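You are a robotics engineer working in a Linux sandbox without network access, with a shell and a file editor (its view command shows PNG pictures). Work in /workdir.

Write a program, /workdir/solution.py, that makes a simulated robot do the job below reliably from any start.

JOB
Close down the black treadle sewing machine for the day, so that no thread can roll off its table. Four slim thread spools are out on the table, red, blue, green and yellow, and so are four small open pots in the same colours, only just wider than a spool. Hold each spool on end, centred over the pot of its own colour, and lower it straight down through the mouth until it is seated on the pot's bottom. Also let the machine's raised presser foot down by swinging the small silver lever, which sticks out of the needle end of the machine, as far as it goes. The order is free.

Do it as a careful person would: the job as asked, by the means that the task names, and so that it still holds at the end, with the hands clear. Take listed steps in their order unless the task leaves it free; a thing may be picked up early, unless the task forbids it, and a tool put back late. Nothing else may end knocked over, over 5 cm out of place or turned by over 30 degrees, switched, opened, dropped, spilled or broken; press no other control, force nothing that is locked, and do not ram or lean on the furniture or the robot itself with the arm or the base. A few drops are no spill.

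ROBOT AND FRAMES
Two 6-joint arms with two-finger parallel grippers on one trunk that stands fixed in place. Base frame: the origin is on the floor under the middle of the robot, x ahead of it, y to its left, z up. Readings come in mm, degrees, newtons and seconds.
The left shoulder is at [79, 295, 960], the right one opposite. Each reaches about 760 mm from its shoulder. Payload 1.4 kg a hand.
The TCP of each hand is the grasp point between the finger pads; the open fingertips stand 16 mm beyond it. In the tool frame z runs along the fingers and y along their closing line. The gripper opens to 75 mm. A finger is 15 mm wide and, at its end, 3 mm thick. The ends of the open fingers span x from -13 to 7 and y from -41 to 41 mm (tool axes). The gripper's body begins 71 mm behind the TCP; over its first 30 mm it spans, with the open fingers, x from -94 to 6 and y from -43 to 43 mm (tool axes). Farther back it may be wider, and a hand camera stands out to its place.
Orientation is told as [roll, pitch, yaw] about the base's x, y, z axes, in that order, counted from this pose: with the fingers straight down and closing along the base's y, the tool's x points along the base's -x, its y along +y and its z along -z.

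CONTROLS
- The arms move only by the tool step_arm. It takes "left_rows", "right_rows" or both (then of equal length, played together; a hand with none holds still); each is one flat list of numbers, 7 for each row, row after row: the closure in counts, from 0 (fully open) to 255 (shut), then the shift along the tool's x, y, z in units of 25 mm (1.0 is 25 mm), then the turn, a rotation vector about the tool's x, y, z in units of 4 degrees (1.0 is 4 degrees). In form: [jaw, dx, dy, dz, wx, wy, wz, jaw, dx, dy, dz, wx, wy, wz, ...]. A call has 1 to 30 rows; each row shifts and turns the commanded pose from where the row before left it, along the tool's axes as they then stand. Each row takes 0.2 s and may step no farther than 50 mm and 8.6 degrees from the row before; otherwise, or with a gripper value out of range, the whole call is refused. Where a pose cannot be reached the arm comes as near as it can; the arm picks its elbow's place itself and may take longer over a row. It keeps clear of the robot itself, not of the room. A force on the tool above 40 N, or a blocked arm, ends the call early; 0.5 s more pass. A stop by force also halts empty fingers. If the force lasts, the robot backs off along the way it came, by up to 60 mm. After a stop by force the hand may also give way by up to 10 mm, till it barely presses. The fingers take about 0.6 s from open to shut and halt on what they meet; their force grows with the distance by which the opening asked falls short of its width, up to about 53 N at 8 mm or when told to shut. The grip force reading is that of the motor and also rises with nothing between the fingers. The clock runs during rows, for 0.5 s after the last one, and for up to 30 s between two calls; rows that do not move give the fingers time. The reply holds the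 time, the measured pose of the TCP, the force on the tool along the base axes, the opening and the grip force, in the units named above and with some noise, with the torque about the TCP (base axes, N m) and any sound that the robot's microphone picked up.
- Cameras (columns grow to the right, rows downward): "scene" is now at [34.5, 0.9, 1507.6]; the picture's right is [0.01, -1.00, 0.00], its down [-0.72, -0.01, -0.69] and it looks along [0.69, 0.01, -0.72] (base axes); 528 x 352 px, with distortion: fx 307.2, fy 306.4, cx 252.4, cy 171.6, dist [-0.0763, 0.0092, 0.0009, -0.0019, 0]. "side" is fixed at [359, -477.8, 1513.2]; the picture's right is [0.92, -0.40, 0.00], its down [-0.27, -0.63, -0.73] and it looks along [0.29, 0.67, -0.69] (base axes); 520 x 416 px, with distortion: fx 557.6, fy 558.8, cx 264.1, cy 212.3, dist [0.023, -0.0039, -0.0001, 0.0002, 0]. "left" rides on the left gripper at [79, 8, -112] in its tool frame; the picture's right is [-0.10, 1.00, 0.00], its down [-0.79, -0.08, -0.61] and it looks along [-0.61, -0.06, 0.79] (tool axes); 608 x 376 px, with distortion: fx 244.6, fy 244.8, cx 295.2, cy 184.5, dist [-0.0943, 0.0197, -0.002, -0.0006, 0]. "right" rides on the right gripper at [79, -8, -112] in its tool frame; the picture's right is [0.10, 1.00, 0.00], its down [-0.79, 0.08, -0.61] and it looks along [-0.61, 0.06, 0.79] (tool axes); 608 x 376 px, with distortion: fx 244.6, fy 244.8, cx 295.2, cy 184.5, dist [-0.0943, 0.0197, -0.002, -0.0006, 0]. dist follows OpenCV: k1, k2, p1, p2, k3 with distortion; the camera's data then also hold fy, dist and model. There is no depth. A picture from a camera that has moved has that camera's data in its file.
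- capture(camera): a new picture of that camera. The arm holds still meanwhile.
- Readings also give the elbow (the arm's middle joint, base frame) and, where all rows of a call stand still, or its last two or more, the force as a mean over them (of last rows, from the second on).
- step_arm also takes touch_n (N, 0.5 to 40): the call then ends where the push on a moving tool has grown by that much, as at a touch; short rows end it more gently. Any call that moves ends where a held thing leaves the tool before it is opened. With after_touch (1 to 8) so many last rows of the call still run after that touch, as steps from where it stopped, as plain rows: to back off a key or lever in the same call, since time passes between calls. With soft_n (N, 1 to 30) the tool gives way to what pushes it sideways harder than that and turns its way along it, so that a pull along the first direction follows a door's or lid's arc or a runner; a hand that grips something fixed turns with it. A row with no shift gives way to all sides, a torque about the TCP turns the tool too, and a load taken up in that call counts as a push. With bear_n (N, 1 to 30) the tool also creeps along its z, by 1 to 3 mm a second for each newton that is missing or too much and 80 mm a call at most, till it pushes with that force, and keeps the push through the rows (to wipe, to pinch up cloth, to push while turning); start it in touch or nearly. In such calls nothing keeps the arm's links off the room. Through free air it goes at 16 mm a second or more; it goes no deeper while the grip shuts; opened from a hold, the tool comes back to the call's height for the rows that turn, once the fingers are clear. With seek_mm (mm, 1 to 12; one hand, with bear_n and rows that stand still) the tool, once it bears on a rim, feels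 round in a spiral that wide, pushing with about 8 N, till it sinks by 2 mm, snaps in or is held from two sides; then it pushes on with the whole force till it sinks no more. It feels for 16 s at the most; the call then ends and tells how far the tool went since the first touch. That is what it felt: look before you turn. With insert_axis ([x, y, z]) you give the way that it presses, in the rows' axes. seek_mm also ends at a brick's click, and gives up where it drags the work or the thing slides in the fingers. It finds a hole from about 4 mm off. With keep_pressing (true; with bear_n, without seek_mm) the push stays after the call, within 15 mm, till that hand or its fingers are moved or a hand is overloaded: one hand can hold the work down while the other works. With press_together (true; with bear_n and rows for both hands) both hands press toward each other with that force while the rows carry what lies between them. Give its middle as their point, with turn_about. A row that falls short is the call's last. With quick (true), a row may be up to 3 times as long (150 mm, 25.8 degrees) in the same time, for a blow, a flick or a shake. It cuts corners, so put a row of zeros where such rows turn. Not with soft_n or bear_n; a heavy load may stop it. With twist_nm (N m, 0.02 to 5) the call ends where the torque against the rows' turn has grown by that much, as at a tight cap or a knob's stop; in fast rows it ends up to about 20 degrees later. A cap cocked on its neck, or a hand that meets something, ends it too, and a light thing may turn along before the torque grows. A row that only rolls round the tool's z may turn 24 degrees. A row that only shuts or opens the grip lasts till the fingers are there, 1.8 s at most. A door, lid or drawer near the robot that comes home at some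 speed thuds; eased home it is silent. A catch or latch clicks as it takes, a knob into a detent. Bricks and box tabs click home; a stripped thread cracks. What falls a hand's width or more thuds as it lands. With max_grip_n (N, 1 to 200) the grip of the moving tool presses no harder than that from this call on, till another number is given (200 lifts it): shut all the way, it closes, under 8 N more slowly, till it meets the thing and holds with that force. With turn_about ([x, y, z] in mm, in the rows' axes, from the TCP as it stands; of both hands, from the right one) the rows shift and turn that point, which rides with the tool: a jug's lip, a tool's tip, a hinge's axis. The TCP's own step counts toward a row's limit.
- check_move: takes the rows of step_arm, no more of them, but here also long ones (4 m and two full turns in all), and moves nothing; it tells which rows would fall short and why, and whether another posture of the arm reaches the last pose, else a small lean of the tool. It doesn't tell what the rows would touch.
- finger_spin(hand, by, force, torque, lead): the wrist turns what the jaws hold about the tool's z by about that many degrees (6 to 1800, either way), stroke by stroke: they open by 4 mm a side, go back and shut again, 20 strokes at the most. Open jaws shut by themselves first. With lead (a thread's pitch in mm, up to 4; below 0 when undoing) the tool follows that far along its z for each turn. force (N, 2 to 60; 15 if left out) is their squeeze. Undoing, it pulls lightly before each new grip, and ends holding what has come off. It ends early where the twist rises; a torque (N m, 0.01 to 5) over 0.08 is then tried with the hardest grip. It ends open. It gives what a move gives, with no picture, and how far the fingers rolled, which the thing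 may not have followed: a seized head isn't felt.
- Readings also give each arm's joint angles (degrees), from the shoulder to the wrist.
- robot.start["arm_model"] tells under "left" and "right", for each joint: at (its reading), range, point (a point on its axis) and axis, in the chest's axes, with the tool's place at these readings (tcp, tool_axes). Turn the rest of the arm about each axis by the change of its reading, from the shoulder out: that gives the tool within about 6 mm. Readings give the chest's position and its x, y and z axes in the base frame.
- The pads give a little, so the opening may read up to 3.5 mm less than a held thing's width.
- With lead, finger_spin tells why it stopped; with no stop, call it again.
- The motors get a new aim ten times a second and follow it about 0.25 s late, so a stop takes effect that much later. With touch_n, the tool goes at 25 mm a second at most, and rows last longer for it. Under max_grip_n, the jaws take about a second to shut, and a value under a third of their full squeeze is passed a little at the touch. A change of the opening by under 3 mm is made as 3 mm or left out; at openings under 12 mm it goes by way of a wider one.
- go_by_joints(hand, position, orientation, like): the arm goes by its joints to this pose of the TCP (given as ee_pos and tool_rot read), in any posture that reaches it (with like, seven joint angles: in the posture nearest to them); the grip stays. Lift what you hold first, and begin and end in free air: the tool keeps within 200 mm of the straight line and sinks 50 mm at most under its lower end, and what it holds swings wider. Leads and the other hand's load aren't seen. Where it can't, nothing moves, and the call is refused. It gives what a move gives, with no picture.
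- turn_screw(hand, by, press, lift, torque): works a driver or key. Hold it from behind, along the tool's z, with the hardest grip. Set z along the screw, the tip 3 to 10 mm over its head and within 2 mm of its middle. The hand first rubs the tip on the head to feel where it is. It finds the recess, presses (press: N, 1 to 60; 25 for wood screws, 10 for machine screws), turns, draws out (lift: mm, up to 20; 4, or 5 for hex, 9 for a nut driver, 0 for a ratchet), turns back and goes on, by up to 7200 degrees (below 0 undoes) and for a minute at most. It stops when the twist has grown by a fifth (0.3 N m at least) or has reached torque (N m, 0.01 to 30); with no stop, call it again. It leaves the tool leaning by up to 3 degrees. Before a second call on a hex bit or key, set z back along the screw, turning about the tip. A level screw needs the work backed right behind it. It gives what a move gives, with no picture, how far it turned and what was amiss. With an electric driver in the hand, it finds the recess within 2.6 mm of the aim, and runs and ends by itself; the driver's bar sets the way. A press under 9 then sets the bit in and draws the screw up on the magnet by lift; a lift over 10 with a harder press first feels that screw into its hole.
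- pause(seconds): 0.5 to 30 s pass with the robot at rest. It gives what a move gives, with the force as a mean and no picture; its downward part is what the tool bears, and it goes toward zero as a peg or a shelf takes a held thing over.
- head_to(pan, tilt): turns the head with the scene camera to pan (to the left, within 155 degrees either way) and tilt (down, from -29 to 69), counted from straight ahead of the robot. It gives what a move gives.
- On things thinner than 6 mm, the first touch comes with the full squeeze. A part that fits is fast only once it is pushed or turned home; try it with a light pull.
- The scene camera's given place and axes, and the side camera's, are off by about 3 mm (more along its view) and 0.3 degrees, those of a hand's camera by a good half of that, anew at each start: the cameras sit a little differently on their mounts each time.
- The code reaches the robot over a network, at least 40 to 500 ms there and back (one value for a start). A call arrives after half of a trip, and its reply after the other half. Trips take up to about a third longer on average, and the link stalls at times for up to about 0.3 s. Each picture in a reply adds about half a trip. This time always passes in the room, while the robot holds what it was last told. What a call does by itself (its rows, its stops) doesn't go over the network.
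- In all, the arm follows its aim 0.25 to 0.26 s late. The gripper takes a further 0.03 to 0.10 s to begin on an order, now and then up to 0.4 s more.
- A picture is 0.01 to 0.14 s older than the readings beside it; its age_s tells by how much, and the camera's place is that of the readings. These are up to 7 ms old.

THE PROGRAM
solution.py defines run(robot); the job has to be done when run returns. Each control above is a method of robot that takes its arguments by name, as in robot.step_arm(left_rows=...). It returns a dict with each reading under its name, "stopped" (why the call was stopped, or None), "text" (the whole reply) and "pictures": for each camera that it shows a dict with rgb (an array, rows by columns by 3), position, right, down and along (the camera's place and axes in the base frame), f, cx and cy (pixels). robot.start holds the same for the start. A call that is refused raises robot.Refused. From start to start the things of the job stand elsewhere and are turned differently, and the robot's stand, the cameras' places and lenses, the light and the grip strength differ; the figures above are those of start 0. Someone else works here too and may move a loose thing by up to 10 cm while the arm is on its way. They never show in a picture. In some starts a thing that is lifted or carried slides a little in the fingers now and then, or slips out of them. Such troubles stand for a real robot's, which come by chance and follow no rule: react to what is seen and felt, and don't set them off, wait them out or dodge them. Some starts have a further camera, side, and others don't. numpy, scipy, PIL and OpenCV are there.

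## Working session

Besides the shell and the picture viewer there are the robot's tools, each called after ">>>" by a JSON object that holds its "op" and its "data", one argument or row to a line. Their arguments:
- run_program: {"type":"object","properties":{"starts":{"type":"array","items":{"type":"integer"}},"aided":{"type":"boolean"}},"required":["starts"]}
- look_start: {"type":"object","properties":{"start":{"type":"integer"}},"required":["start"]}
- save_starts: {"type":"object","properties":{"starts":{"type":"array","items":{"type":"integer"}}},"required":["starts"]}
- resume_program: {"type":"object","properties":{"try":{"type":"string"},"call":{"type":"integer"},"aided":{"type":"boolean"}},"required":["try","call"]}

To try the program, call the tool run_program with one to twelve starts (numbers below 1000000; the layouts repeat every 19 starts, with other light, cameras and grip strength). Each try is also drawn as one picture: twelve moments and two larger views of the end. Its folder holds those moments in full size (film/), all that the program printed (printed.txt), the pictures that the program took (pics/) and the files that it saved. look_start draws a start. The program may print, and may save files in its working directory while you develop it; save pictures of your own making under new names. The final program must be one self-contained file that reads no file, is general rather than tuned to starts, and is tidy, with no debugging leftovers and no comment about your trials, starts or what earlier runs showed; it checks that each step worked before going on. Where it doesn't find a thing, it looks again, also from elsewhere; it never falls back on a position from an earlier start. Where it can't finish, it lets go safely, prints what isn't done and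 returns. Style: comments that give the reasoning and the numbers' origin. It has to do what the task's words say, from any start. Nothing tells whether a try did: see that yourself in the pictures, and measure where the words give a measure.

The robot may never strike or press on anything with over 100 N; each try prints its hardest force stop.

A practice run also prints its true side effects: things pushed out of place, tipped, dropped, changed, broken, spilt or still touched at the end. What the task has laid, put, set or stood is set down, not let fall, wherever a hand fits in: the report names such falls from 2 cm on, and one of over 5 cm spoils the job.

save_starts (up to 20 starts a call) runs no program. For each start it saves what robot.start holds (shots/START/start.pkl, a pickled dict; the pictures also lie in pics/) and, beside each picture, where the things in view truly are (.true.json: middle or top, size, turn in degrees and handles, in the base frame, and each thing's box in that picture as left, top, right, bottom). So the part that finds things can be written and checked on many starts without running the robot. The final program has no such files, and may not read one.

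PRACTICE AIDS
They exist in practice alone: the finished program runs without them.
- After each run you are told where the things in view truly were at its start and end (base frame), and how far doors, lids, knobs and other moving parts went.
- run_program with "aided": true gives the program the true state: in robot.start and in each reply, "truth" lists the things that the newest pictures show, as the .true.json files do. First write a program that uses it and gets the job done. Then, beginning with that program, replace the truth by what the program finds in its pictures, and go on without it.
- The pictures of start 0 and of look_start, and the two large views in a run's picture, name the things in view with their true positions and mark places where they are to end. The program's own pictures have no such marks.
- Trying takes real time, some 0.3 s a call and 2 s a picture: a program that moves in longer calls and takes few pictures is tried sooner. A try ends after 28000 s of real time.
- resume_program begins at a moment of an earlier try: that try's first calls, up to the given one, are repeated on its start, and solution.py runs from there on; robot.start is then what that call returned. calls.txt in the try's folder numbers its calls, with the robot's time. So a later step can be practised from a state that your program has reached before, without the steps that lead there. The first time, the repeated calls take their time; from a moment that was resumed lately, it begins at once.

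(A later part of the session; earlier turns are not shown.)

>>> {"op": "run_program", "data": {
  "starts": [347496,100100,432215,394244,769991,23208,761119,863161,900183,101208,886160,147765]
}}

```text
start 347496: the program ran to its end; ended at 496 s after 282 calls; force stops 0; side effects: none; picture: runs/028_start347496/film.png
truly, at the start (base frame, mm): thread spool middle [457.0, 185.0, 788.0], turned 90.0 degrees; bead pot middle [410.0, 133.0, 779.0], turned -87.0 degrees; thread spool middle [576.0, 125.0, 788.0], turned 33.0 degrees; bead pot middle [516.0, 94.0, 779.0], turned -47.0 degrees; thread spool middle [626.0, 43.0, 788.0], turned 11.0 degrees; bead pot middle [553.0, 36.0, 779.0], turned -94.0 degrees; thread spool middle [667.0, -33.0, 788.0], turned -87.0 degrees; bead pot middle [677.0, -107.0, 779.0], turned 148.0 degrees; treadle machine foot lever middle [686.0, 194.0, 847.0], turned to 50.0 degrees (shut 0.0, open 50.0); tied bundle middle [436.0, 461.0, 798.0], turned -45.0 degrees; red sash middle [254.0, 347.0, 727.0], its own corners [[176.0, 344.0, 605.0], [292.0, 226.0, 761.0], [386.0, 294.0, 762.0], [258.0, 421.0, 627.0]], 54% lying open; pattern box middle [618.0, 519.0, 812.0], turned -45.0 degrees
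truly, at the end (base frame, mm): thread spool middle [407.0, 135.0, 792.0], turned 80.0 degrees; bead pot middle [406.0, 135.0, 779.0], turned -80.0 degrees; thread spool middle [513.0, 100.0, 792.0], turned 24.0 degrees; bead pot middle [513.0, 101.0, 779.0], turned -49.0 degrees; thread spool middle [550.0, 40.0, 792.0], turned 20.0 degrees; bead pot middle [550.0, 40.0, 779.0], turned -98.0 degrees; thread spool middle [671.0, -109.0, 792.0], turned -94.0 degrees; bead pot middle [670.0, -109.0, 779.0], turned 148.0 degrees; treadle machine foot lever middle [681.0, 189.0, 885.0], turned to 0.0 degrees (shut 0.0, open 50.0); tied bundle middle [436.0, 461.0, 798.0], turned -45.0 degrees; red sash middle [254.0, 347.0, 727.0], its own corners [[176.0, 344.0, 605.0], [292.0, 226.0, 761.0], [386.0, 294.0, 762.0], [258.0, 421.0, 627.0]], 54% lying open; pattern box middle [618.0, 519.0, 812.0], turned -45.0 degrees
truly, parts that move: treadle machine foot lever turns from 0 (shut) to 50 (open) degrees: 50 at the start, -0 to 50 on the way, 0 at the end; treadle machine needle bar slides from 0 (shut) to 28 (open) mm: 0 at the start, 0 to 0 on the way, 0 at the end; treadle machine presser foot slides from 0 (shut) to 12 (open) mm: 11.5 at the start, 0 to 11.5 on the way, 0 at the end; treadle machine stitch dial turns from 0 (shut) to 140 (open) degrees: 0 at the start, 0 to 0 on the way, 0 at the end

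start 100100: the program ran to its end; ended at 479 s after 237 calls; force stops 0; side effects: none; picture: runs/028_start100100/film.png
truly, at the start (base frame, mm): thread spool middle [463.0, 166.0, 788.0], turned 158.0 degrees; bead pot middle [433.0, 106.0, 779.0], turned -79.0 degrees; thread spool middle [581.0, 106.0, 788.0], turned 28.0 degrees; bead pot middle [525.0, 55.0, 779.0], turned 26.0 degrees; thread spool middle [622.0, 57.0, 788.0], turned -45.0 degrees; bead pot middle [575.0, 19.0, 779.0], turned 171.0 degrees; thread spool middle [672.0, 31.0, 788.0], turned 50.0 degrees; bead pot middle [692.0, -78.0, 779.0], turned -49.0 degrees; treadle machine foot lever middle [686.0, 194.0, 847.0], turned to 50.0 degrees (shut 0.0, open 50.0); tied bundle middle [436.0, 461.0, 798.0], turned -45.0 degrees; red sash middle [254.0, 347.0, 727.0], its own corners [[176.0, 344.0, 605.0], [292.0, 226.0, 761.0], [386.0, 294.0, 762.0], [258.0, 421.0, 627.0]], 54% lying open; pattern box middle [618.0, 519.0, 812.0], turned -45.0 degrees
truly, at the end (base frame, mm): thread spool middle [429.0, 107.0, 792.0], turned 151.0 degrees; bead pot middle [428.0, 108.0, 779.0], turned -80.0 degrees; thread spool middle [521.0, 59.0, 792.0], turned 22.0 degrees; bead pot middle [520.0, 59.0, 779.0], turned 31.0 degrees; thread spool middle [570.0, 25.0, 792.0], turned -36.0 degrees; bead pot middle [569.0, 26.0, 779.0], turned 177.0 degrees; thread spool middle [682.0, -79.0, 792.0], turned 41.0 degrees; bead pot middle [682.0, -80.0, 779.0], turned -46.0 degrees; treadle machine foot lever middle [681.0, 189.0, 885.0], turned to 0.0 degrees (shut 0.0, open 50.0); tied bundle middle [436.0, 461.0, 798.0], turned -45.0 degrees; red sash middle [254.0,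 347.0, 727.0], its own corners [[176.0, 344.0, 605.0], [292.0, 226.0, 761.0], [386.0, 294.0, 762.0], [258.0, 421.0, 627.0]], 54% lying open; pattern box middle [618.0, 519.0, 812.0], turned -45.0 degrees
truly, parts that move: treadle machine foot lever turns from 0 (shut) to 50 (open) degrees: 50 at the start, -0 to 50 on the way, 0 at the end; treadle machine needle bar slides from 0 (shut) to 28 (open) mm: 0 at the start, 0 to 0 on the way, 0 at the end; treadle machine presser foot slides from 0 (shut) to 12 (open) mm: 11.5 at the start, 0 to 11.5 on the way, 0 at the end; treadle machine stitch dial turns from 0 (shut) to 140 (open) degrees: 0 at the start, 0 to 0 on the way, 0 at the end

start 432215: the program ran to its end; ended at 465 s after 235 calls; force stops 0; side effects: none; picture: runs/028_start432215/film.png
truly, at the start (base frame, mm): thread spool middle [520.0, 102.0, 788.0], turned -114.0 degrees; bead pot middle [477.0, 62.0, 779.0], turned -56.0 degrees; thread spool middle [559.0, 49.0, 788.0], turned -45.0 degrees; bead pot middle [518.0, -25.0, 779.0], turned 156.0 degrees; thread spool middle [609.0, 22.0, 788.0], turned -1.0 degrees; bead pot middle [559.0, -78.0, 779.0], turned -45.0 degrees; thread spool middle [699.0, -100.0, 788.0], turned -40.0 degrees; bead pot middle [602.0, -115.0, 779.0], turned -76.0 degrees; treadle machine foot lever middle [687.0, 123.0, 847.0], turned to 50.0 degrees (shut 0.0, open 50.0); red sash middle [254.0, 276.0, 727.0], its own corners [[176.0, 273.0, 605.0], [292.0, 155.0, 761.0], [386.0, 223.0, 762.0], [258.0, 350.0, 627.0]], 54% lying open; tied bundle middle [436.0, 390.0, 798.0], turned -45.0 degrees; treadle machine needle bar middle [718.0, 102.0, 881.0], slid to 0.0 (shut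 0.0, open 28.0)
truly, at the end (base frame, mm): thread spool middle [473.0, 66.0, 792.0], turned -134.0 degrees; bead pot middle [473.0, 66.0, 779.0], turned -61.0 degrees; thread spool middle [507.0, -18.0, 792.0], turned -54.0 degrees; bead pot middle [507.0, -18.0, 779.0], turned 162.0 degrees; thread spool middle [555.0, -73.0, 792.0], turned 10.0 degrees; bead pot middle [555.0, -73.0, 779.0], turned -45.0 degrees; thread spool middle [597.0, -115.0, 792.0], turned -74.0 degrees; bead pot middle [597.0, -116.0, 779.0], turned -72.0 degrees; treadle machine foot lever middle [681.0, 118.0, 885.0], turned to 0.0 degrees (shut 0.0, open 50.0); tied bundle middle [436.0, 390.0, 798.0], turned -45.0 degrees; red sash middle [254.0, 276.0, 727.0], its own corners [[176.0, 273.0, 605.0], [292.0, 155.0, 761.0], [386.0, 223.0, 762.0], [258.0, 350.0, 627.0]], 54% lying open; pattern box middle [618.0, 448.0, 812.0], turned -45.0 degrees
truly, parts that move: treadle machine foot lever turns from 0 (shut) to 50 (open) degrees: 50 at the start, -0 to 50 on the way, 0 at the end; treadle machine needle bar slides from 0 (shut) to 28 (open) mm: 0 at the start, 0 to 0 on the way, 0 at the end; treadle machine presser foot slides from 0 (shut) to 12 (open) mm: 11.5 at the start, 0 to 11.5 on the way, 0 at the end; treadle machine stitch dial turns from 0 (shut) to 140 (open) degrees: 0 at the start, 0 to 0 on the way, 0 at the end

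start 394244: the program ran to its end; ended at 401 s after 248 calls; force stops 0; side effects: none; picture: runs/028_start394244/film.png
truly, at the start (base frame, mm): thread spool middle [460.0, 115.0, 788.0], turned -171.0 degrees; bead pot middle [476.0, 56.0, 779.0], turned -159.0 degrees; thread spool middle [571.0, 37.0, 788.0], turned 152.0 degrees; bead pot middle [488.0, -17.0, 779.0], turned 78.0 degrees; thread spool middle [633.0, -19.0, 788.0], turned -24.0 degrees; bead pot middle [578.0, -71.0, 779.0], turned -84.0 degrees; thread spool middle [701.0, -86.0, 788.0], turned 46.0 degrees; bead pot middle [722.0, -134.0, 779.0], turned -13.0 degrees; treadle machine foot lever middle [687.0, 123.0, 847.0], turned to 50.0 degrees (shut 0.0, open 50.0); red sash middle [254.0, 276.0, 727.0], its own corners [[176.0, 273.0, 605.0], [292.0, 155.0, 761.0], [386.0, 223.0, 762.0], [258.0, 350.0, 627.0]], 54% lying open; tied bundle middle [436.0, 390.0, 798.0], turned -45.0 degrees; treadle machine needle bar middle [718.0, 102.0, 881.0], slid to 0.0 (shut 0.0, open 28.0)
truly, at the end (base frame, mm): thread spool middle [475.0, 56.0, 792.0], turned -173.0 degrees; bead pot middle [474.0, 56.0, 779.0], turned -162.0 degrees; thread spool middle [486.0, -17.0, 792.0], turned 142.0 degrees; bead pot middle [486.0, -17.0, 779.0], turned 79.0 degrees; thread spool middle [572.0, -73.0, 792.0], turned -12.0 degrees; bead pot middle [572.0, -73.0, 779.0], turned -81.0 degrees; thread spool middle [716.0, -136.0, 792.0], turned 41.0 degrees; bead pot middle [715.0, -136.0, 779.0], turned -9.0 degrees; treadle machine foot lever middle [681.0, 118.0, 885.0], turned to 0.0 degrees (shut 0.0, open 50.0); tied bundle middle [436.0, 390.0, 798.0], turned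 -45.0 degrees; red sash middle [254.0, 276.0, 727.0], its own corners [[176.0, 273.0, 605.0], [292.0, 155.0, 761.0], [386.0, 223.0, 762.0], [258.0, 350.0, 627.0]], 54% lying open; pattern box middle [618.0, 448.0, 812.0], turned -45.0 degrees
truly, parts that move: treadle machine foot lever turns from 0 (shut) to 50 (open) degrees: 50 at the start, -0 to 50 on the way, 0 at the end; treadle machine needle bar slides from 0 (shut) to 28 (open) mm: 0 at the start, 0 to 0 on the way, 0 at the end; treadle machine presser foot slides from 0 (shut) to 12 (open) mm: 11.5 at the start, 0 to 11.5 on the way, 0 at the end; treadle machine stitch dial turns from 0 (shut) to 140 (open) degrees: 0 at the start, 0 to 0 on the way, 0 at the end

start 769991: the program ran to its end; ended at 412 s after 249 calls; force stops 0; side effects: none; picture: runs/028_start769991/film.png
truly, at the start (base frame, mm): thread spool middle [512.0, 183.0, 788.0], turned -115.0 degrees; bead pot middle [415.0, 130.0, 779.0], turned -129.0 degrees; thread spool middle [565.0, 132.0, 788.0], turned 71.0 degrees; bead pot middle [482.0, 64.0, 779.0], turned -167.0 degrees; thread spool middle [607.0, 70.0, 788.0], turned 22.0 degrees; bead pot middle [567.0, -25.0, 779.0], turned 102.0 degrees; thread spool middle [714.0, -65.0, 788.0], turned -90.0 degrees; bead pot middle [672.0, -103.0, 779.0], turned 130.0 degrees; treadle machine foot lever middle [686.0, 194.0, 847.0], turned to 50.0 degrees (shut 0.0, open 50.0); tied bundle middle [436.0, 461.0, 798.0], turned -45.0 degrees; red sash middle [254.0, 347.0, 727.0], its own corners [[176.0, 344.0, 605.0], [292.0, 226.0, 761.0], [386.0, 294.0, 762.0], [258.0, 421.0, 627.0]], 54% lying open; pattern box middle [618.0, 519.0,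 812.0], turned -45.0 degrees
truly, at the end (base frame, mm): thread spool middle [415.0, 134.0, 792.0], turned -126.0 degrees; bead pot middle [415.0, 134.0, 779.0], turned -129.0 degrees; thread spool middle [482.0, 63.0, 792.0], turned 58.0 degrees; bead pot middle [482.0, 64.0, 779.0], turned -168.0 degrees; thread spool middle [566.0, -26.0, 792.0], turned 5.0 degrees; bead pot middle [566.0, -26.0, 779.0], turned 102.0 degrees; thread spool middle [662.0, -108.0, 792.0], turned -87.0 degrees; bead pot middle [661.0, -107.0, 779.0], turned 127.0 degrees; treadle machine foot lever middle [681.0, 189.0, 885.0], turned to 0.0 degrees (shut 0.0, open 50.0); tied bundle middle [436.0, 461.0, 798.0], turned -45.0 degrees; red sash middle [254.0, 347.0, 727.0], its own corners [[176.0, 344.0, 605.0], [292.0, 226.0, 761.0], [386.0, 294.0, 762.0], [258.0, 421.0, 627.0]], 54% lying open
truly, parts that move: treadle machine foot lever turns from 0 (shut) to 50 (open) degrees: 50 at the start, -0 to 50 on the way, 0 at the end; treadle machine needle bar slides from 0 (shut) to 28 (open) mm: 0 at the start, 0 to 0 on the way, 0 at the end; treadle machine presser foot slides from 0 (shut) to 12 (open) mm: 11.5 at the start, 0 to 11.5 on the way, 0 at the end; treadle machine stitch dial turns from 0 (shut) to 140 (open) degrees: 0 at the start, 0 to 0 on the way, 0 at the end

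start 23208: the program ran to its end; ended at 460 s after 240 calls; force stops 0; side effects: none; picture: runs/028_start23208/film.png
truly, at the start (base frame, mm): thread spool middle [506.0, 192.0, 788.0], turned 74.0 degrees; bead pot middle [458.0, 120.0, 779.0], turned 101.0 degrees; thread spool middle [569.0, 93.0, 788.0], turned 26.0 degrees; bead pot middle [508.0, 81.0, 779.0], turned 94.0 degrees; thread spool middle [622.0, 57.0, 788.0], turned -45.0 degrees; bead pot middle [593.0, 16.0, 779.0], turned -9.0 degrees; thread spool middle [693.0, -114.0, 788.0], turned -167.0 degrees; bead pot middle [653.0, -70.0, 779.0], turned -68.0 degrees; treadle machine foot lever middle [686.0, 194.0, 847.0], turned to 50.0 degrees (shut 0.0, open 50.0); tied bundle middle [436.0, 461.0, 798.0], turned -45.0 degrees; red sash middle [254.0, 347.0, 727.0], its own corners [[176.0, 344.0, 605.0], [292.0, 226.0, 761.0], [386.0, 294.0, 762.0], [258.0, 421.0, 627.0]], 54% lying open; pattern box middle [618.0, 519.0, 812.0], turned -45.0 degrees
truly, at the end (base frame, mm): thread spool middle [454.0, 122.0, 792.0], turned 65.0 degrees; bead pot middle [453.0, 122.0, 779.0], turned 99.0 degrees; thread spool middle [505.0, 83.0, 792.0], turned 18.0 degrees; bead pot middle [505.0, 83.0, 779.0], turned 93.0 degrees; thread spool middle [586.0, 13.0, 792.0], turned -48.0 degrees; bead pot middle [586.0, 12.0, 779.0], turned -13.0 degrees; thread spool middle [646.0, -78.0, 792.0], turned -132.0 degrees; bead pot middle [645.0, -78.0, 779.0], turned -68.0 degrees; treadle machine foot lever middle [681.0, 189.0, 885.0], turned to 0.0 degrees (shut 0.0, open 50.0); tied bundle middle [436.0, 461.0, 798.0], turned -45.0 degrees; red sash middle [254.0, 347.0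, 727.0], its own corners [[176.0, 344.0, 605.0], [292.0, 226.0, 761.0], [386.0, 294.0, 762.0], [258.0, 421.0, 627.0]], 54% lying open; pattern box middle [618.0, 519.0, 812.0], turned -45.0 degrees
truly, parts that move: treadle machine foot lever turns from 0 (shut) to 50 (open) degrees: 50 at the start, -0 to 50 on the way, 0 at the end; treadle machine needle bar slides from 0 (shut) to 28 (open) mm: 0 at the start, 0 to 0 on the way, 0 at the end; treadle machine presser foot slides from 0 (shut) to 12 (open) mm: 11.5 at the start, 0 to 11.5 on the way, 0 at the end; treadle machine stitch dial turns from 0 (shut) to 140 (open) degrees: 0 at the start, 0 to 0 on the way, 0 at the end

start 761119: the program ran to its end; ended at 401 s after 229 calls; force stops 0; side effects: none; picture: runs/028_start761119/film.png
truly, at the start (base frame, mm): thread spool middle [482.0, 199.0, 788.0], turned 73.0 degrees; bead pot middle [426.0, 147.0, 779.0], turned -166.0 degrees; thread spool middle [535.0, 134.0, 788.0], turned -89.0 degrees; bead pot middle [452.0, 76.0, 779.0], turned 42.0 degrees; thread spool middle [625.0, 17.0, 788.0], turned -104.0 degrees; bead pot middle [581.0, 47.0, 779.0], turned -69.0 degrees; thread spool middle [663.0, -37.0, 788.0], turned -9.0 degrees; bead pot middle [721.0, -51.0, 779.0], turned 137.0 degrees; treadle machine foot lever middle [687.0, 194.0, 847.0], turned to 50.0 degrees (shut 0.0, open 50.0); tied bundle middle [436.0, 461.0, 798.0], turned -45.0 degrees; red sash middle [254.0, 347.0, 727.0], its own corners [[176.0, 344.0, 605.0], [292.0, 226.0, 761.0], [386.0, 294.0, 762.0], [258.0, 421.0, 627.0]], 54% lying open; pattern box middle [618.0, 519.0, 812.0], turned -45.0 degrees
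truly, at the end (base frame, mm): thread spool middle [420.0, 148.0, 792.0], turned 63.0 degrees; bead pot middle [420.0, 148.0, 779.0], turned -168.0 degrees; thread spool middle [446.0, 77.0, 792.0], turned -99.0 degrees; bead pot middle [446.0, 78.0, 779.0], turned 44.0 degrees; thread spool middle [578.0, 51.0, 792.0], turned -104.0 degrees; bead pot middle [578.0, 51.0, 779.0], turned -71.0 degrees; thread spool middle [709.0, -54.0, 792.0], turned -11.0 degrees; bead pot middle [709.0, -55.0, 779.0], turned 136.0 degrees; treadle machine foot lever middle [681.0, 189.0, 885.0], turned to 0.0 degrees (shut 0.0, open 50.0); tied bundle middle [436.0, 461.0, 798.0], turned -45.0 degrees; red sash middle [254.0, 347.0, 727.0], its own corners [[176.0, 344.0, 605.0], [292.0, 226.0, 761.0], [386.0, 294.0, 762.0], [258.0, 421.0, 627.0]], 54% lying open; pattern box middle [618.0, 519.0, 812.0], turned -45.0 degrees
truly, parts that move: treadle machine foot lever turns from 0 (shut) to 50 (open) degrees: 50 at the start, -0 to 50 on the way, 0 at the end; treadle machine needle bar slides from 0 (shut) to 28 (open) mm: 0 at the start, 0 to 0 on the way, 0 at the end; treadle machine presser foot slides from 0 (shut) to 12 (open) mm: 11.5 at the start, 0 to 11.5 on the way, 0 at the end; treadle machine stitch dial turns from 0 (shut) to 140 (open) degrees: 0 at the start, 0 to 0 on the way, 0 at the end

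start 863161: the program ran to its end; ended at 550 s after 252 calls; force stops 0; side effects: none; picture: runs/028_start863161/film.png
truly, at the start (base frame, mm): thread spool middle [499.0, 105.0, 788.0], turned 46.0 degrees; bead pot middle [507.0, 50.0, 779.0], turned 121.0 degrees; thread spool middle [581.0, 2.0, 788.0], turned 135.0 degrees; bead pot middle [505.0, -15.0, 779.0], turned -58.0 degrees; thread spool middle [574.0, -121.0, 788.0], turned -44.0 degrees; bead pot middle [489.0, -83.0, 779.0], turned -10.0 degrees; thread spool middle [564.0, -199.0, 788.0], turned 49.0 degrees; bead pot middle [476.0, -211.0, 779.0], turned 18.0 degrees; treadle machine foot lever middle [723.0, -48.0, 847.0], turned to 50.0 degrees (shut 0.0, open 50.0); thread cop middle [509.0, -368.0, 921.0], turned -90.0 degrees; thread cop middle [510.0, -363.0, 876.0], turned -90.0 degrees; thread cop middle [554.0, -346.0, 921.0], turned -90.0 degrees; thread cop middle [511.0, -359.0, 831.0], turned -90.0 degrees; thread cop middle [558.0, -348.0, 876.0], turned -90.0 degrees; tall plastic jar middle [538.0, -370.0, 887.0], turned -90.0 degrees; thread cop middle [551.0, -396.0, 921.0], turned -90.0 degrees
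truly, at the end (base frame, mm): thread spool middle [500.0, 53.0, 792.0], turned 77.0 degrees; bead pot middle [500.0, 53.0, 779.0], turned 117.0 degrees; thread spool middle [501.0, -18.0, 792.0], turned 136.0 degrees; bead pot middle [500.0, -19.0, 779.0], turned -62.0 degrees; thread spool middle [480.0, -87.0, 792.0], turned -25.0 degrees; bead pot middle [480.0, -88.0, 779.0], turned -10.0 degrees; thread spool middle [477.0, -209.0, 792.0], turned 51.0 degrees; bead pot middle [476.0, -209.0, 779.0], turned 19.0 degrees; treadle machine foot lever middle [715.0, -48.0, 885.0], turned to 0.0 degrees (shut 0.0, open 50.0); thread cop middle [509.0, -368.0, 921.0], turned -90.0 degrees; thread cop middle [510.0, -363.0, 876.0], turned -90.0 degrees; thread cop middle [554.0, -346.0, 921.0], turned -90.0 degrees; thread cop middle [551.0, -396.0, 921.0], turned -90.0 degrees; thread cop middle [511.0, -359.0, 831.0], turned -90.0 degrees; tall plastic jar middle [538.0, -370.0, 887.0], turned -90.0 degrees; thread cop middle [546.0, -397.0, 876.0], turned -90.0 degrees
truly, parts that move: treadle machine foot lever turns from 0 (shut) to 50 (open) degrees: 50 at the start, -0 to 50 on the way, 0 at the end; treadle machine needle bar slides from 0 (shut) to 28 (open) mm: 0 at the start, 0 to 0 on the way, 0 at the end; treadle machine presser foot slides from 0 (shut) to 12 (open) mm: 11.5 at the start, 0 to 11.5 on the way, 0 at the end; treadle machine stitch dial turns from 0 (shut) to 140 (open) degrees: 0 at the start, 0 to 0 on the way, 0 at the end

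start 900183: the program ran to its end; ended at 413 s after 241 calls; force stops 0; side effects: none; picture: runs/028_start900183/film.png
truly, at the start (base frame, mm): thread spool middle [473.0, 98.0, 788.0], turned 24.0 degrees; bead pot middle [443.0, 35.0, 779.0], turned -114.0 degrees; thread spool middle [537.0, 46.0, 788.0], turned 12.0 degrees; bead pot middle [513.0, -5.0, 779.0], turned 85.0 degrees; thread spool middle [598.0, -8.0, 788.0], turned 88.0 degrees; bead pot middle [580.0, -66.0, 779.0], turned 173.0 degrees; thread spool middle [673.0, -100.0, 788.0], turned -13.0 degrees; bead pot middle [653.0, -165.0, 779.0], turned -96.0 degrees; treadle machine foot lever middle [687.0, 123.0, 847.0], turned to 50.0 degrees (shut 0.0, open 50.0); tied bundle middle [436.0, 390.0, 798.0], turned -45.0 degrees; red sash middle [254.0, 276.0, 727.0], its own corners [[176.0, 273.0, 605.0], [292.0, 155.0, 761.0], [386.0, 223.0, 762.0], [258.0, 350.0, 627.0]], 54% lying open; pattern box middle [618.0, 448.0, 812.0], turned -45.0 degrees
truly, at the end (base frame, mm): thread spool middle [441.0, 37.0, 792.0], turned 17.0 degrees; bead pot middle [441.0, 38.0, 779.0], turned -108.0 degrees; thread spool middle [509.0, -1.0, 792.0], turned -30.0 degrees; bead pot middle [509.0, -1.0, 779.0], turned 89.0 degrees; thread spool middle [571.0, -68.0, 792.0], turned 86.0 degrees; bead pot middle [571.0, -68.0, 779.0], turned 174.0 degrees; thread spool middle [645.0, -164.0, 792.0], turned -18.0 degrees; bead pot middle [645.0, -164.0, 779.0], turned -96.0 degrees; treadle machine foot lever middle [681.0, 118.0, 885.0], turned to 0.0 degrees (shut 0.0, open 50.0); tied bundle middle [436.0, 390.0, 798.0], turned -45.0 degrees; red sash middle [254.0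, 276.0, 727.0], its own corners [[176.0, 273.0, 605.0], [292.0, 155.0, 761.0], [386.0, 223.0, 762.0], [258.0, 350.0, 627.0]], 54% lying open; pattern box middle [618.0, 448.0, 812.0], turned -45.0 degrees
truly, parts that move: treadle machine foot lever turns from 0 (shut) to 50 (open) degrees: 50 at the start, -0 to 50 on the way, 0 at the end; treadle machine needle bar slides from 0 (shut) to 28 (open) mm: 0 at the start, 0 to 0 on the way, 0 at the end; treadle machine presser foot slides from 0 (shut) to 12 (open) mm: 11.5 at the start, 0 to 11.5 on the way, 0 at the end; treadle machine stitch dial turns from 0 (shut) to 140 (open) degrees: 0 at the start, 0 to 0 on the way, 0 at the end

start 101208: the program ran to its end; ended at 406 s after 234 calls; force stops 0; side effects: none; picture: runs/028_start101208/film.png
truly, at the start (base frame, mm): thread spool middle [480.0, 179.0, 788.0], turned 78.0 degrees; bead pot middle [442.0, 134.0, 779.0], turned -119.0 degrees; thread spool middle [537.0, 130.0, 788.0], turned 97.0 degrees; bead pot middle [477.0, 72.0, 779.0], turned -53.0 degrees; thread spool middle [602.0, 35.0, 788.0], turned -52.0 degrees; bead pot middle [535.0, 18.0, 779.0], turned -98.0 degrees; thread spool middle [648.0, 13.0, 788.0], turned -116.0 degrees; bead pot middle [620.0, -86.0, 779.0], turned 15.0 degrees; treadle machine foot lever middle [687.0, 194.0, 847.0], turned to 50.0 degrees (shut 0.0, open 50.0); red sash middle [254.0, 347.0, 727.0], its own corners [[176.0, 344.0, 605.0], [292.0, 226.0, 761.0], [386.0, 294.0, 762.0], [258.0, 421.0, 627.0]], 54% lying open; tied bundle middle [436.0, 461.0, 798.0], turned -45.0 degrees; treadle machine needle bar middle [718.0, 173.0, 881.0], slid to 0.0 (shut 0.0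, open 28.0)
truly, at the end (base frame, mm): thread spool middle [438.0, 136.0, 792.0], turned 58.0 degrees; bead pot middle [438.0, 135.0, 779.0], turned -116.0 degrees; thread spool middle [471.0, 73.0, 792.0], turned 88.0 degrees; bead pot middle [471.0, 73.0, 779.0], turned -58.0 degrees; thread spool middle [527.0, 23.0, 792.0], turned -57.0 degrees; bead pot middle [527.0, 23.0, 779.0], turned -103.0 degrees; thread spool middle [616.0, -86.0, 792.0], turned -126.0 degrees; bead pot middle [616.0, -87.0, 779.0], turned 16.0 degrees; treadle machine foot lever middle [681.0, 189.0, 885.0], turned to 0.0 degrees (shut 0.0, open 50.0); tied bundle middle [436.0, 461.0, 798.0], turned -45.0 degrees; red sash middle [254.0, 347.0, 727.0], its own corners [[176.0, 344.0, 605.0], [292.0, 226.0, 761.0], [386.0, 294.0, 762.0], [258.0, 421.0, 627.0]], 54% lying open
truly, parts that move: treadle machine foot lever turns from 0 (shut) to 50 (open) degrees: 50 at the start, -0 to 50 on the way, 0 at the end; treadle machine needle bar slides from 0 (shut) to 28 (open) mm: 0 at the start, 0 to 0 on the way, 0 at the end; treadle machine presser foot slides from 0 (shut) to 12 (open) mm: 11.5 at the start, 0 to 11.5 on the way, 0 at the end; treadle machine stitch dial turns from 0 (shut) to 140 (open) degrees: 0 at the start, 0 to 0 on the way, 0 at the end

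start 886160: the program ran to its end; ended at 474 s after 230 calls; force stops 0; side effects: none; picture: runs/028_start886160/film.png
truly, at the start (base frame, mm): thread spool middle [457.0, 155.0, 788.0], turned -41.0 degrees; bead pot middle [434.0, 107.0, 779.0], turned -101.0 degrees; thread spool middle [509.0, 122.0, 788.0], turned -67.0 degrees; bead pot middle [484.0, 57.0, 779.0], turned 20.0 degrees; thread spool middle [601.0, 78.0, 788.0], turned 122.0 degrees; bead pot middle [569.0, 5.0, 779.0], turned -110.0 degrees; thread spool middle [655.0, -121.0, 788.0], turned -65.0 degrees; bead pot middle [731.0, -64.0, 779.0], turned -143.0 degrees; treadle machine foot lever middle [687.0, 194.0, 847.0], turned to 50.0 degrees (shut 0.0, open 50.0); red sash middle [254.0, 347.0, 727.0], its own corners [[176.0, 344.0, 605.0], [292.0, 226.0, 761.0], [386.0, 294.0, 762.0], [258.0, 421.0, 627.0]], 54% lying open; tied bundle middle [436.0, 461.0, 798.0], turned -45.0 degrees
truly, at the end (base frame, mm): thread spool middle [430.0, 108.0, 792.0], turned -91.0 degrees; bead pot middle [429.0, 108.0, 779.0], turned -104.0 degrees; thread spool middle [481.0, 58.0, 792.0], turned -87.0 degrees; bead pot middle [480.0, 58.0, 779.0], turned 21.0 degrees; thread spool middle [559.0, 10.0, 792.0], turned 115.0 degrees; bead pot middle [558.0, 10.0, 779.0], turned -115.0 degrees; thread spool middle [724.0, -66.0, 792.0], turned -68.0 degrees; bead pot middle [724.0, -66.0, 779.0], turned -139.0 degrees; treadle machine foot lever middle [681.0, 189.0, 885.0], turned to 0.0 degrees (shut 0.0, open 50.0); tied bundle middle [436.0, 461.0, 798.0], turned -45.0 degrees; red sash middle [254.0, 347.0, 727.0], its own corners [[176.0, 344.0, 605.0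], [292.0, 226.0, 761.0], [386.0, 294.0, 762.0], [258.0, 421.0, 627.0]], 54% lying open; pattern box middle [618.0, 519.0, 812.0], turned -45.0 degrees
truly, parts that move: treadle machine foot lever turns from 0 (shut) to 50 (open) degrees: 50 at the start, -0 to 50 on the way, 0 at the end; treadle machine needle bar slides from 0 (shut) to 28 (open) mm: 0 at the start, 0 to 0 on the way, 0 at the end; treadle machine presser foot slides from 0 (shut) to 12 (open) mm: 11.5 at the start, 0 to 11.5 on the way, 0 at the end; treadle machine stitch dial turns from 0 (shut) to 140 (open) degrees: 0 at the start, 0 to 0 on the way, 0 at the end

start 147765: the program ran to its end; ended at 467 s after 273 calls; force stops 0; side effects: none; picture: runs/028_start147765/film.png
truly, at the start (base frame, mm): thread spool middle [490.0, 193.0, 788.0], turned -165.0 degrees; bead pot middle [463.0, 117.0, 779.0], turned -174.0 degrees; thread spool middle [559.0, 140.0, 788.0], turned 7.0 degrees; bead pot middle [495.0, 57.0, 779.0], turned -45.0 degrees; thread spool middle [639.0, 33.0, 788.0], turned 30.0 degrees; bead pot middle [579.0, 8.0, 779.0], turned 42.0 degrees; thread spool middle [665.0, -61.0, 788.0], turned 41.0 degrees; bead pot middle [721.0, -82.0, 779.0], turned 156.0 degrees; treadle machine foot lever middle [686.0, 194.0, 847.0], turned to 50.0 degrees (shut 0.0, open 50.0); tied bundle middle [436.0, 461.0, 798.0], turned -45.0 degrees; red sash middle [254.0, 347.0, 727.0], its own corners [[176.0, 344.0, 605.0], [292.0, 226.0, 761.0], [386.0, 294.0, 762.0], [258.0, 421.0, 627.0]], 54% lying open; pattern box middle [618.0, 519.0, 812.0], turned -45.0 degrees
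truly, at the end (base frame, mm): thread spool middle [460.0, 120.0, 792.0], turned -175.0 degrees; bead pot middle [460.0, 120.0, 779.0], turned -172.0 degrees; thread spool middle [490.0, 59.0, 792.0], turned -2.0 degrees; bead pot middle [490.0, 59.0, 779.0], turned -42.0 degrees; thread spool middle [574.0, 13.0, 792.0], turned 35.0 degrees; bead pot middle [573.0, 13.0, 779.0], turned 45.0 degrees; thread spool middle [664.0, -62.0, 788.0], turned 41.0 degrees; bead pot middle [734.0, -28.0, 779.0], turned 156.0 degrees; treadle machine foot lever middle [681.0, 189.0, 885.0], turned to 0.0 degrees (shut 0.0, open 50.0); tied bundle middle [436.0, 461.0, 798.0], turned -45.0 degrees; red sash middle [254.0, 347.0, 727.0], its own corners [[176.0, 344.0, 605.0], [292.0, 226.0, 761.0], [386.0, 294.0, 762.0], [258.0, 421.0, 627.0]], 54% lying open; pattern box middle [618.0, 519.0, 812.0], turned -45.0 degrees
truly, parts that move: treadle machine foot lever turns from 0 (shut) to 50 (open) degrees: 50 at the start, -0 to 50 on the way, 0 at the end; treadle machine needle bar slides from 0 (shut) to 28 (open) mm: 0 at the start, 0 to 0 on the way, 0 at the end; treadle machine presser foot slides from 0 (shut) to 12 (open) mm: 11.5 at the start, 0 to 11.5 on the way, 0 at the end; treadle machine stitch dial turns from 0 (shut) to 140 (open) degrees: 0 at the start, 0 to 0 on the way, 0 at the end
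the right hand has no reach or room at the yellow pot
the right hand has no reach or room at the yellow pot
no hand has the reach and the room for the yellow spool and pot
no hand has the reach and the room for the yellow spool and pot
no hand has the reach and the room for the yellow spool and pot
no hand has the reach and the room for the yellow spool and pot
no hand has the reach and the room for the yellow spool and pot
no hand has the reach and the room for the yellow spool and pot
no hand has the reach and the room for the yellow spool and pot
Not done: the yellow spool is not seen in its pot.
```

View /workdir/runs/028_start147765/film.png

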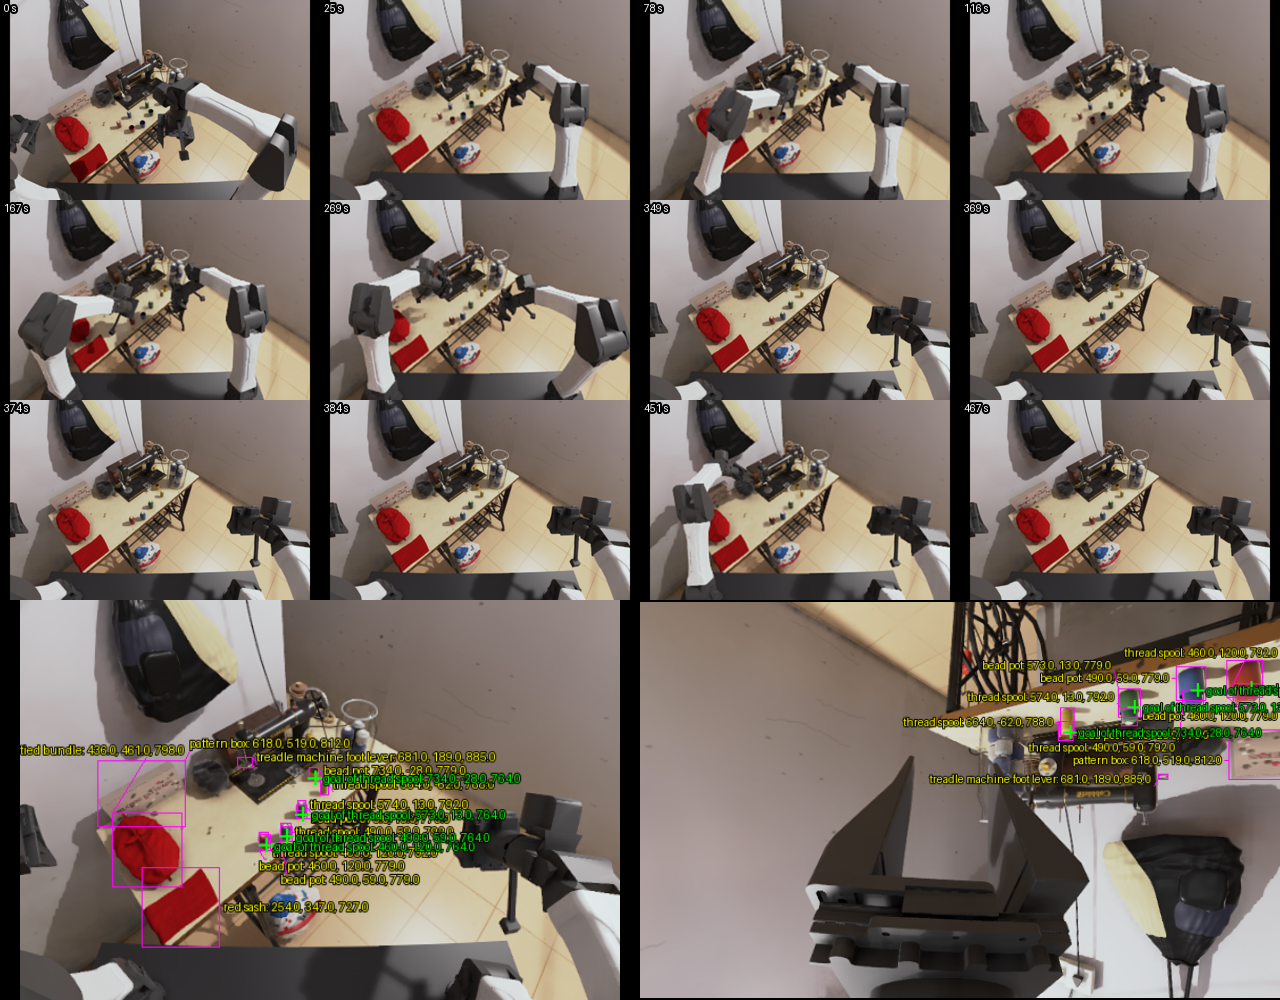

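```bash
cd /workdir; cat src/f_plan.py
```

```text
# ---------------------------------------------------------------------------- planning
OPEN = 44.0        # jaws round a spool: 10 mm to spare on each side
GRIP_DEPTH = 18.0  # a seated spool stands 22 mm out of its pot; the fingers take 18 of them
LEVER_OPEN = 29.0  # jaws round the lever's paddle; wider ones would meet the tension knob
LEAN = 7.0         # as a spool enters its pot, so that the near edge of its foot leads the way
# Ways out of a place, and backwards into it, as steps (so far back, at least so high).
DETOURS = ([], [(0, 900)], [(50, 900)], [(0, 900), (100, 940)], [(60, 0), (160, 960)],
           [(0, 900), (150, 960), (200, 1080)])
PITCHES = (30, 35, 40, 45, 50, 55, 60)  # raised fingers reach farther, but lower the camera


def holding(foot, yaw, pitch):
    """Pose of the TCP that has an upright spool, standing on this point, by its top."""
    axes = hand_axes(yaw, pitch)
    ahead = unit(axes[:, 2] * [1, 1, 0])
    # The pads touch the spool along a line, which is longest near their lowest corner.
    corner = foot + (SPOOL_H - GRIP_DEPTH) * UP + ahead * np.interp(pitch, (30, 60), (1, 4))
    return frame(corner - axes @ [7, 0, 16], axes)


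def bearing(start, end):
    return np.degrees(np.arctan2(end[1] - start[1], end[0] - start[0]))


def hull(arm, opening=None):
    return np.vstack(list(hand_points(arm.side, opening or arm.opening).values()))


def column_gap(points, foot, radius, height):
    """Least distance of points from an upright cylinder; negative inside it."""
    out = np.linalg.norm(points[:, :2] - foot[:2], axis=1) - radius
    up = points[:, 2] - foot[2] - height
    return np.where((out > 0) & (up > 0), np.hypot(out, up), np.maximum(out, up)).min()


def thing_gap(world, points, thing):
    size = (SPOOL_R, SPOOL_H) if thing.kind == "spool" else (POT_R, POT_H)
    return column_gap(points, world.foot(thing), *size)


def fixed_gap(world, points, boxes=MACHINE_BOXES):
    """Least distance of points from the table, the machine and the jar."""
    local = apply(inverse(world.pose(world.machine)), points)[:, None]
    beyond = np.maximum(boxes[:, 0] - local, local - boxes[:, 1])
    gaps = [points[:, 2].min() - TABLE,
            (np.linalg.norm(beyond.clip(0), axis=2) + beyond.max(axis=2).clip(None, 0)).min()]
    if world.jar is not None:
        gaps.append(column_gap(points, world.jar, JAR_R, JAR_H))
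    return min(gaps)


def gap(world, points, but=(), boxes=MACHINE_BOXES):
    return min([fixed_gap(world, points, boxes)]
               + [thing_gap(world, points, t) for t in world.things
                  if t not in but and not t.holder])


def hand_gap(points, others):
    """Distance between two hands, less what lies between their points."""
    return np.linalg.norm(points[::3, None] - others[::3], axis=2).min() - 25


def sight_line(pose, arm, foot):
    return np.linspace(apply(pose, LENS[arm.side]), foot + 12 * UP, 16)[:-2]


def want(value, enough, scale):
    """Cost of falling short."""
    return (np.clip(enough - value, 0, None) / scale) ** 2


def stances(world, arm, thing, grips=None):
    """The ways to hold a spool at this spool's or pot's place, as (pitch, yaw, cost, and the
    further cost that comes from each other spool, each pot, and each pot once it is filled).
    The grips are poses of the TCP, by pitch, for a spool on the origin and a yaw of zero."""
    grips = grips or {pitch: holding(np.zeros(3), 0, pitch) for pitch in PITCHES}
    foot, body, found = world.foot(thing), hull(arm, OPEN), []
    others = [(t, False, world.foot(t), *((SPOOL_R, SPOOL_H) if t.kind == "spool"
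                                         else (POT_R, POT_H)))
              for t in world.things if not t.holder]
    others += [(t, True, world.foot(t), SPOOL_R, SPOOL_H + POT_FLOOR)
               for t in world.things if t.kind == "pot"]
    for pitch, aside in itertools.product(grips, range(-48, 49, 6)):
        pose = frame(foot, turn([0, 0, bearing(arm.base, foot) + aside])) @ grips[pitch]
        slack = min(arm.slack(world.joints_for(arm, shifted(pose, h * UP))) for h in (0, 65))
        if slack < 1:
            continue
        points, line = apply(pose, body), sight_line(pose, arm, foot)
        room = fixed_gap(world, np.vstack([points, points + 45 * UP, points + 90 * UP]))
        # Unlike a spool, the fixed things do not topple at a graze.
        cost = (pitch / 10 + abs(aside) / 30 + want(slack, 13, 3)
                + want(room, 25, 5) + 100 * (room < 1))
        extra = {(t, filled): crowding(column_gap(points, *shape))
                 + min(2, want(column_gap(line, *shape), 12, 12))
                 for t, filled, *shape in others if t is not thing}
        found.append((pitch, bearing(arm.base, foot) + aside, cost, extra))
    return found


def crowding(room):
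    return want(room, 22, 5) + 100 * (room < 3)


def cheapest(world, options, colour, filled):
    """For each pitch the best of the stances, as (cost, yaw), once these colours are done."""
    best = {}
    for pitch, yaw, cost, extra in options:
        for (other, as_filled), more in extra.items():
            if other.kind == "spool":
                cost += more * (other.colour not in filled and other.colour != colour)
            else:
                cost += more * (not as_filled or other.colour in filled)
        best[pitch] = min(best.get(pitch, (np.inf,)), (cost, yaw))
    return best


def plan(world, colours, arms):
    """Choose the order in which the hands have most room, and return its first step:
    (colour, arm, pitch, yaw at the spool, yaw at the pot). The pitch stays the same from the
    table to the pot, so that the spool stays upright."""
    options = {(t, arm): stances(world, arm, t) for c in colours
               for t in (world.spools[c], world.pots[c]) for arm in arms}
    done = frozenset(c for c in COLOURS if world.spools[c].pot)

    @functools.cache
    def step(colour, filled):
        ways = [(1000, None)]
        for arm in arms:
            take, put = (cheapest(world, options[t, arm], colour, filled)
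                         for t in (world.spools[colour], world.pots[colour]))
            ways += [(take[p][0] + put[p][0], (colour, arm, p, take[p][1], put[p][1]))
                     for p in take if p in put]
        return min(ways, key=lambda way: way[0])

    order = min(itertools.permutations(colours), key=lambda order: sum(
        step(c, done | frozenset(order[:k]))[0] * (1 - 0.01 * k) for k, c in enumerate(order)))
    cost, first = step(order[0], done)
    if cost > 100:
        raise Trouble(f"no hand has the reach and the room for the {order[0]} spool and pot")
    return first


def lookout(world, arm, spots, busy):
    """Pose from which this hand's camera watches the spots across the view of the other hand,
    which works at the poses `busy`. A single camera tells distance poorly."""
    other = arm.partner
    work = np.vstack([apply(shifted(p, h * UP), hull(other, OPEN)) for p in busy for h in (0, 90)])
    body, middle, ways = hull(arm, 75), np.mean(spots, axis=0), []
    for away, aside, pitch, height in itertools.product(
            (280, 330, 390, 460), range(-45, 46, 15), (30, 45), (170, 230)):
        yaw = bearing(arm.base, middle) + aside
        axes = hand_axes(yaw, pitch)
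        lens = middle - away * unit(axes[:, 2] * [1, 1, 0]) + height * UP
        pose = frame(lens - axes @ LENS[arm.side], axes)
        if arm.slack(world.joints_for(arm, pose)) < 6:
            continue
        points = apply(pose, body)
        across = min(abs(np.cross(axes[:, 1], p[:3, 1])[2]) for p in busy)
        cost = (away / 100 + height / 150 + want(across, 1, 0.3)
                + crowding((gap(world, points) - 15) / 2)
                + crowding((hand_gap(points, work) - 40) / 3))
        for spot in spots:
            line = sight_line(pose, arm, spot)
            near = [t for t in world.things if np.linalg.norm((world.foot(t) - spot)[:2]) < 10]
            cost += min(3, want(gap(world, line + 10 * UP, near), 15, 8))
        ways.append((cost, pose))
    cost, pose = min(ways, key=lambda way: way[0], default=(np.inf, None))
    return pose if cost < 100 else None


def paddle(world, angle):
    """Pose of the paddle's middle when the lever is swung down by this angle."""
    return world.pose(world.machine) @ frame(PIVOT, turn([angle, 0, 0])) @ frame(PADDLE)


def pinching(world, angle, slant, *pitches):
    """Pose of the TCP that holds the paddle by its long edges. The closing line may slant across
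    the paddle, which lets the hand come from the side. About that line the paddle pivots between
    the pads, from the first pitch, with the foot raised, to the last, with it down."""
    middle = paddle(world, angle)
    pitch = np.interp(angle, (0, LEVER_SWING), (pitches[-1], pitches[0]))
    axes = middle[:3, :3] @ turn([0, slant, 0]) @ hand_axes(90, pitch)
    # The pads end 13 mm beyond the TCP, and a slant sets the paddle's far edge 4 mm back.
    return frame(apply(middle, np.array([-1, -3, 0])) - 4 * axes[:, 2], axes)


def drawn_back(pose, distance=70):
    """Back and up in the plane of the pads, which lifts the camera over the pots."""
    return pose @ frame(distance * np.array([-0.6, 0, -0.8]))


def lever_stance(world, arms):
    """The arm, and the slant and pitches, with the most reach and room for swinging the lever."""
    def cost(arm, pose):
        poses = [drawn_back(pose, distance) for distance in (0, 35, 70)]
        slack = min(arm.slack(world.joints_for(arm, p)) for p in poses)
        if slack < 0:
            return np.inf
        points = np.vstack([apply(p, hull(arm, LEVER_OPEN)) for p in poses])
        return (crowding(min(thing_gap(world, points, t) for t in world.things))
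                + want(fixed_gap(world, points, MACHINE_BOXES[:-1]), 5, 1.5)
                + want(points[:, 2].min(), TABLE + 14, 4) + want(slack, 16, 6))

    pitches, ways = np.arange(-10, 90, 3), [(100, None, None)]
    pivoting = ((pitches[:, None] - pitches) / 35) ** 2  # the pads' friction resists it
    for arm, slant in itertools.product(arms, range(-48, 25, 4)):
        raised, down = ([cost(arm, pinching(world, angle, slant, p)) for p in pitches]
                        for angle in (LEVER_SWING, 0))
        costs = np.add.outer(raised, down) + pivoting + (slant / 30) ** 2
        best = np.unravel_index(costs.argmin(), costs.shape)
        ways.append((costs[best], arm, (slant, *pitches[list(best)])))
    _, arm, stance = min(ways, key=lambda way: way[0])
    if arm is None:
        raise Trouble("no hand has the reach and the room for the lever")
    return arm, stance


def eased(rows):
    """Shares of a way that start and end softly, for the soft joints would swing."""
    return (1 - np.cos(np.linspace(0, np.pi, int(1.6 * rows) + 3)[1:])) / 2


def joint_line(arm, start, end, pace):
    """Joint angles from start to end, at most `pace` mm or so a row."""
    change = untwist(inverse(arm.fk(start)) @ arm.fk(end))
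    rows = max(np.linalg.norm(change[:3]) / pace, abs(end - start).max() * 7 / pace)
    return list(start + eased(rows)[:, None] * (end - start))


def straight_line(world, arm, goal, pace):
    """Joint angles that take the TCP to a pose near by along a straight line."""
    here = world.tool(arm)
    shift, spin = goal[:3, 3] - here[:3, 3], untwist(inverse(here) @ goal)[3:]
    rows = max(np.linalg.norm(shift), 5 * np.linalg.norm(spin)) / pace
    return [world.joints_for(arm, frame(here[:3, 3] + t * shift, here[:3, :3] @ turn(t * spin)))
            for t in eased(rows)]


def route(world, arm, goal):
    """Joint angles that take the hand, and what it holds, to a pose: straight if that leaves
    room, else by way of places that are higher and nearer to the shoulder."""
    other = arm.partner
    body, beside, pace = hull(arm), apply(world.tool(other), hull(other)), 25
    for spool in world.spools.values():
        if spool.holder == arm.side:
            in_hand = inverse(world.tool(arm)) @ world.pose(spool)
            body, pace = np.vstack([body, apply(in_hand, SHAPES["spool"])]), 14

    def room(q):
        points = apply(world.tool_at(arm, q), body)
        return min(gap(world, points), hand_gap(points, beside))

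    def aloft(pose, back, height):
        ahead = unit(pose[:3, 2] * [1, 1, 0])
        return shifted(pose, max(0, height - pose[2, 3]) * UP - back * ahead)

    def margin(q):  # near either end, the hand need have no more room than it has there
        tcp = world.tool_at(arm, q)[:3, 3]
        return room(q) - min(30, *(there + 0.2 * np.linalg.norm(tcp - end) for end, there in ends))

    here, ways = world.tool(arm), []
    ends = [(here[:3, 3], room(arm.q)), (goal[:3, 3], room(world.joints_for(arm, goal)))]
    for up, down in sorted(itertools.product(DETOURS, repeat=2), key=lambda w: len(w[0] + w[1])):
        poses = [aloft(here, *s) for s in up] + [aloft(goal, *s) for s in down[::-1]] + [goal]
        knots = [arm.q] + [world.joints_for(arm, p) for p in poses]
        if min(arm.slack(q) for q in knots[1:]) > -3:
            path = sum((joint_line(arm, a, b, pace) for a, b in zip(knots, knots[1:])), [])
            ways.append((min(map(margin, path)), path))
            if ways[-1][0] > -2:
                return path
    _, path = max(ways, key=lambda way: way[0], default=(None, None))
    if path is None or min(map(room, path)) < min(5, *(there - 1 for _, there in ends)):
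        raise Trouble(f"the {arm.side} hand has no free way")
    return path
```

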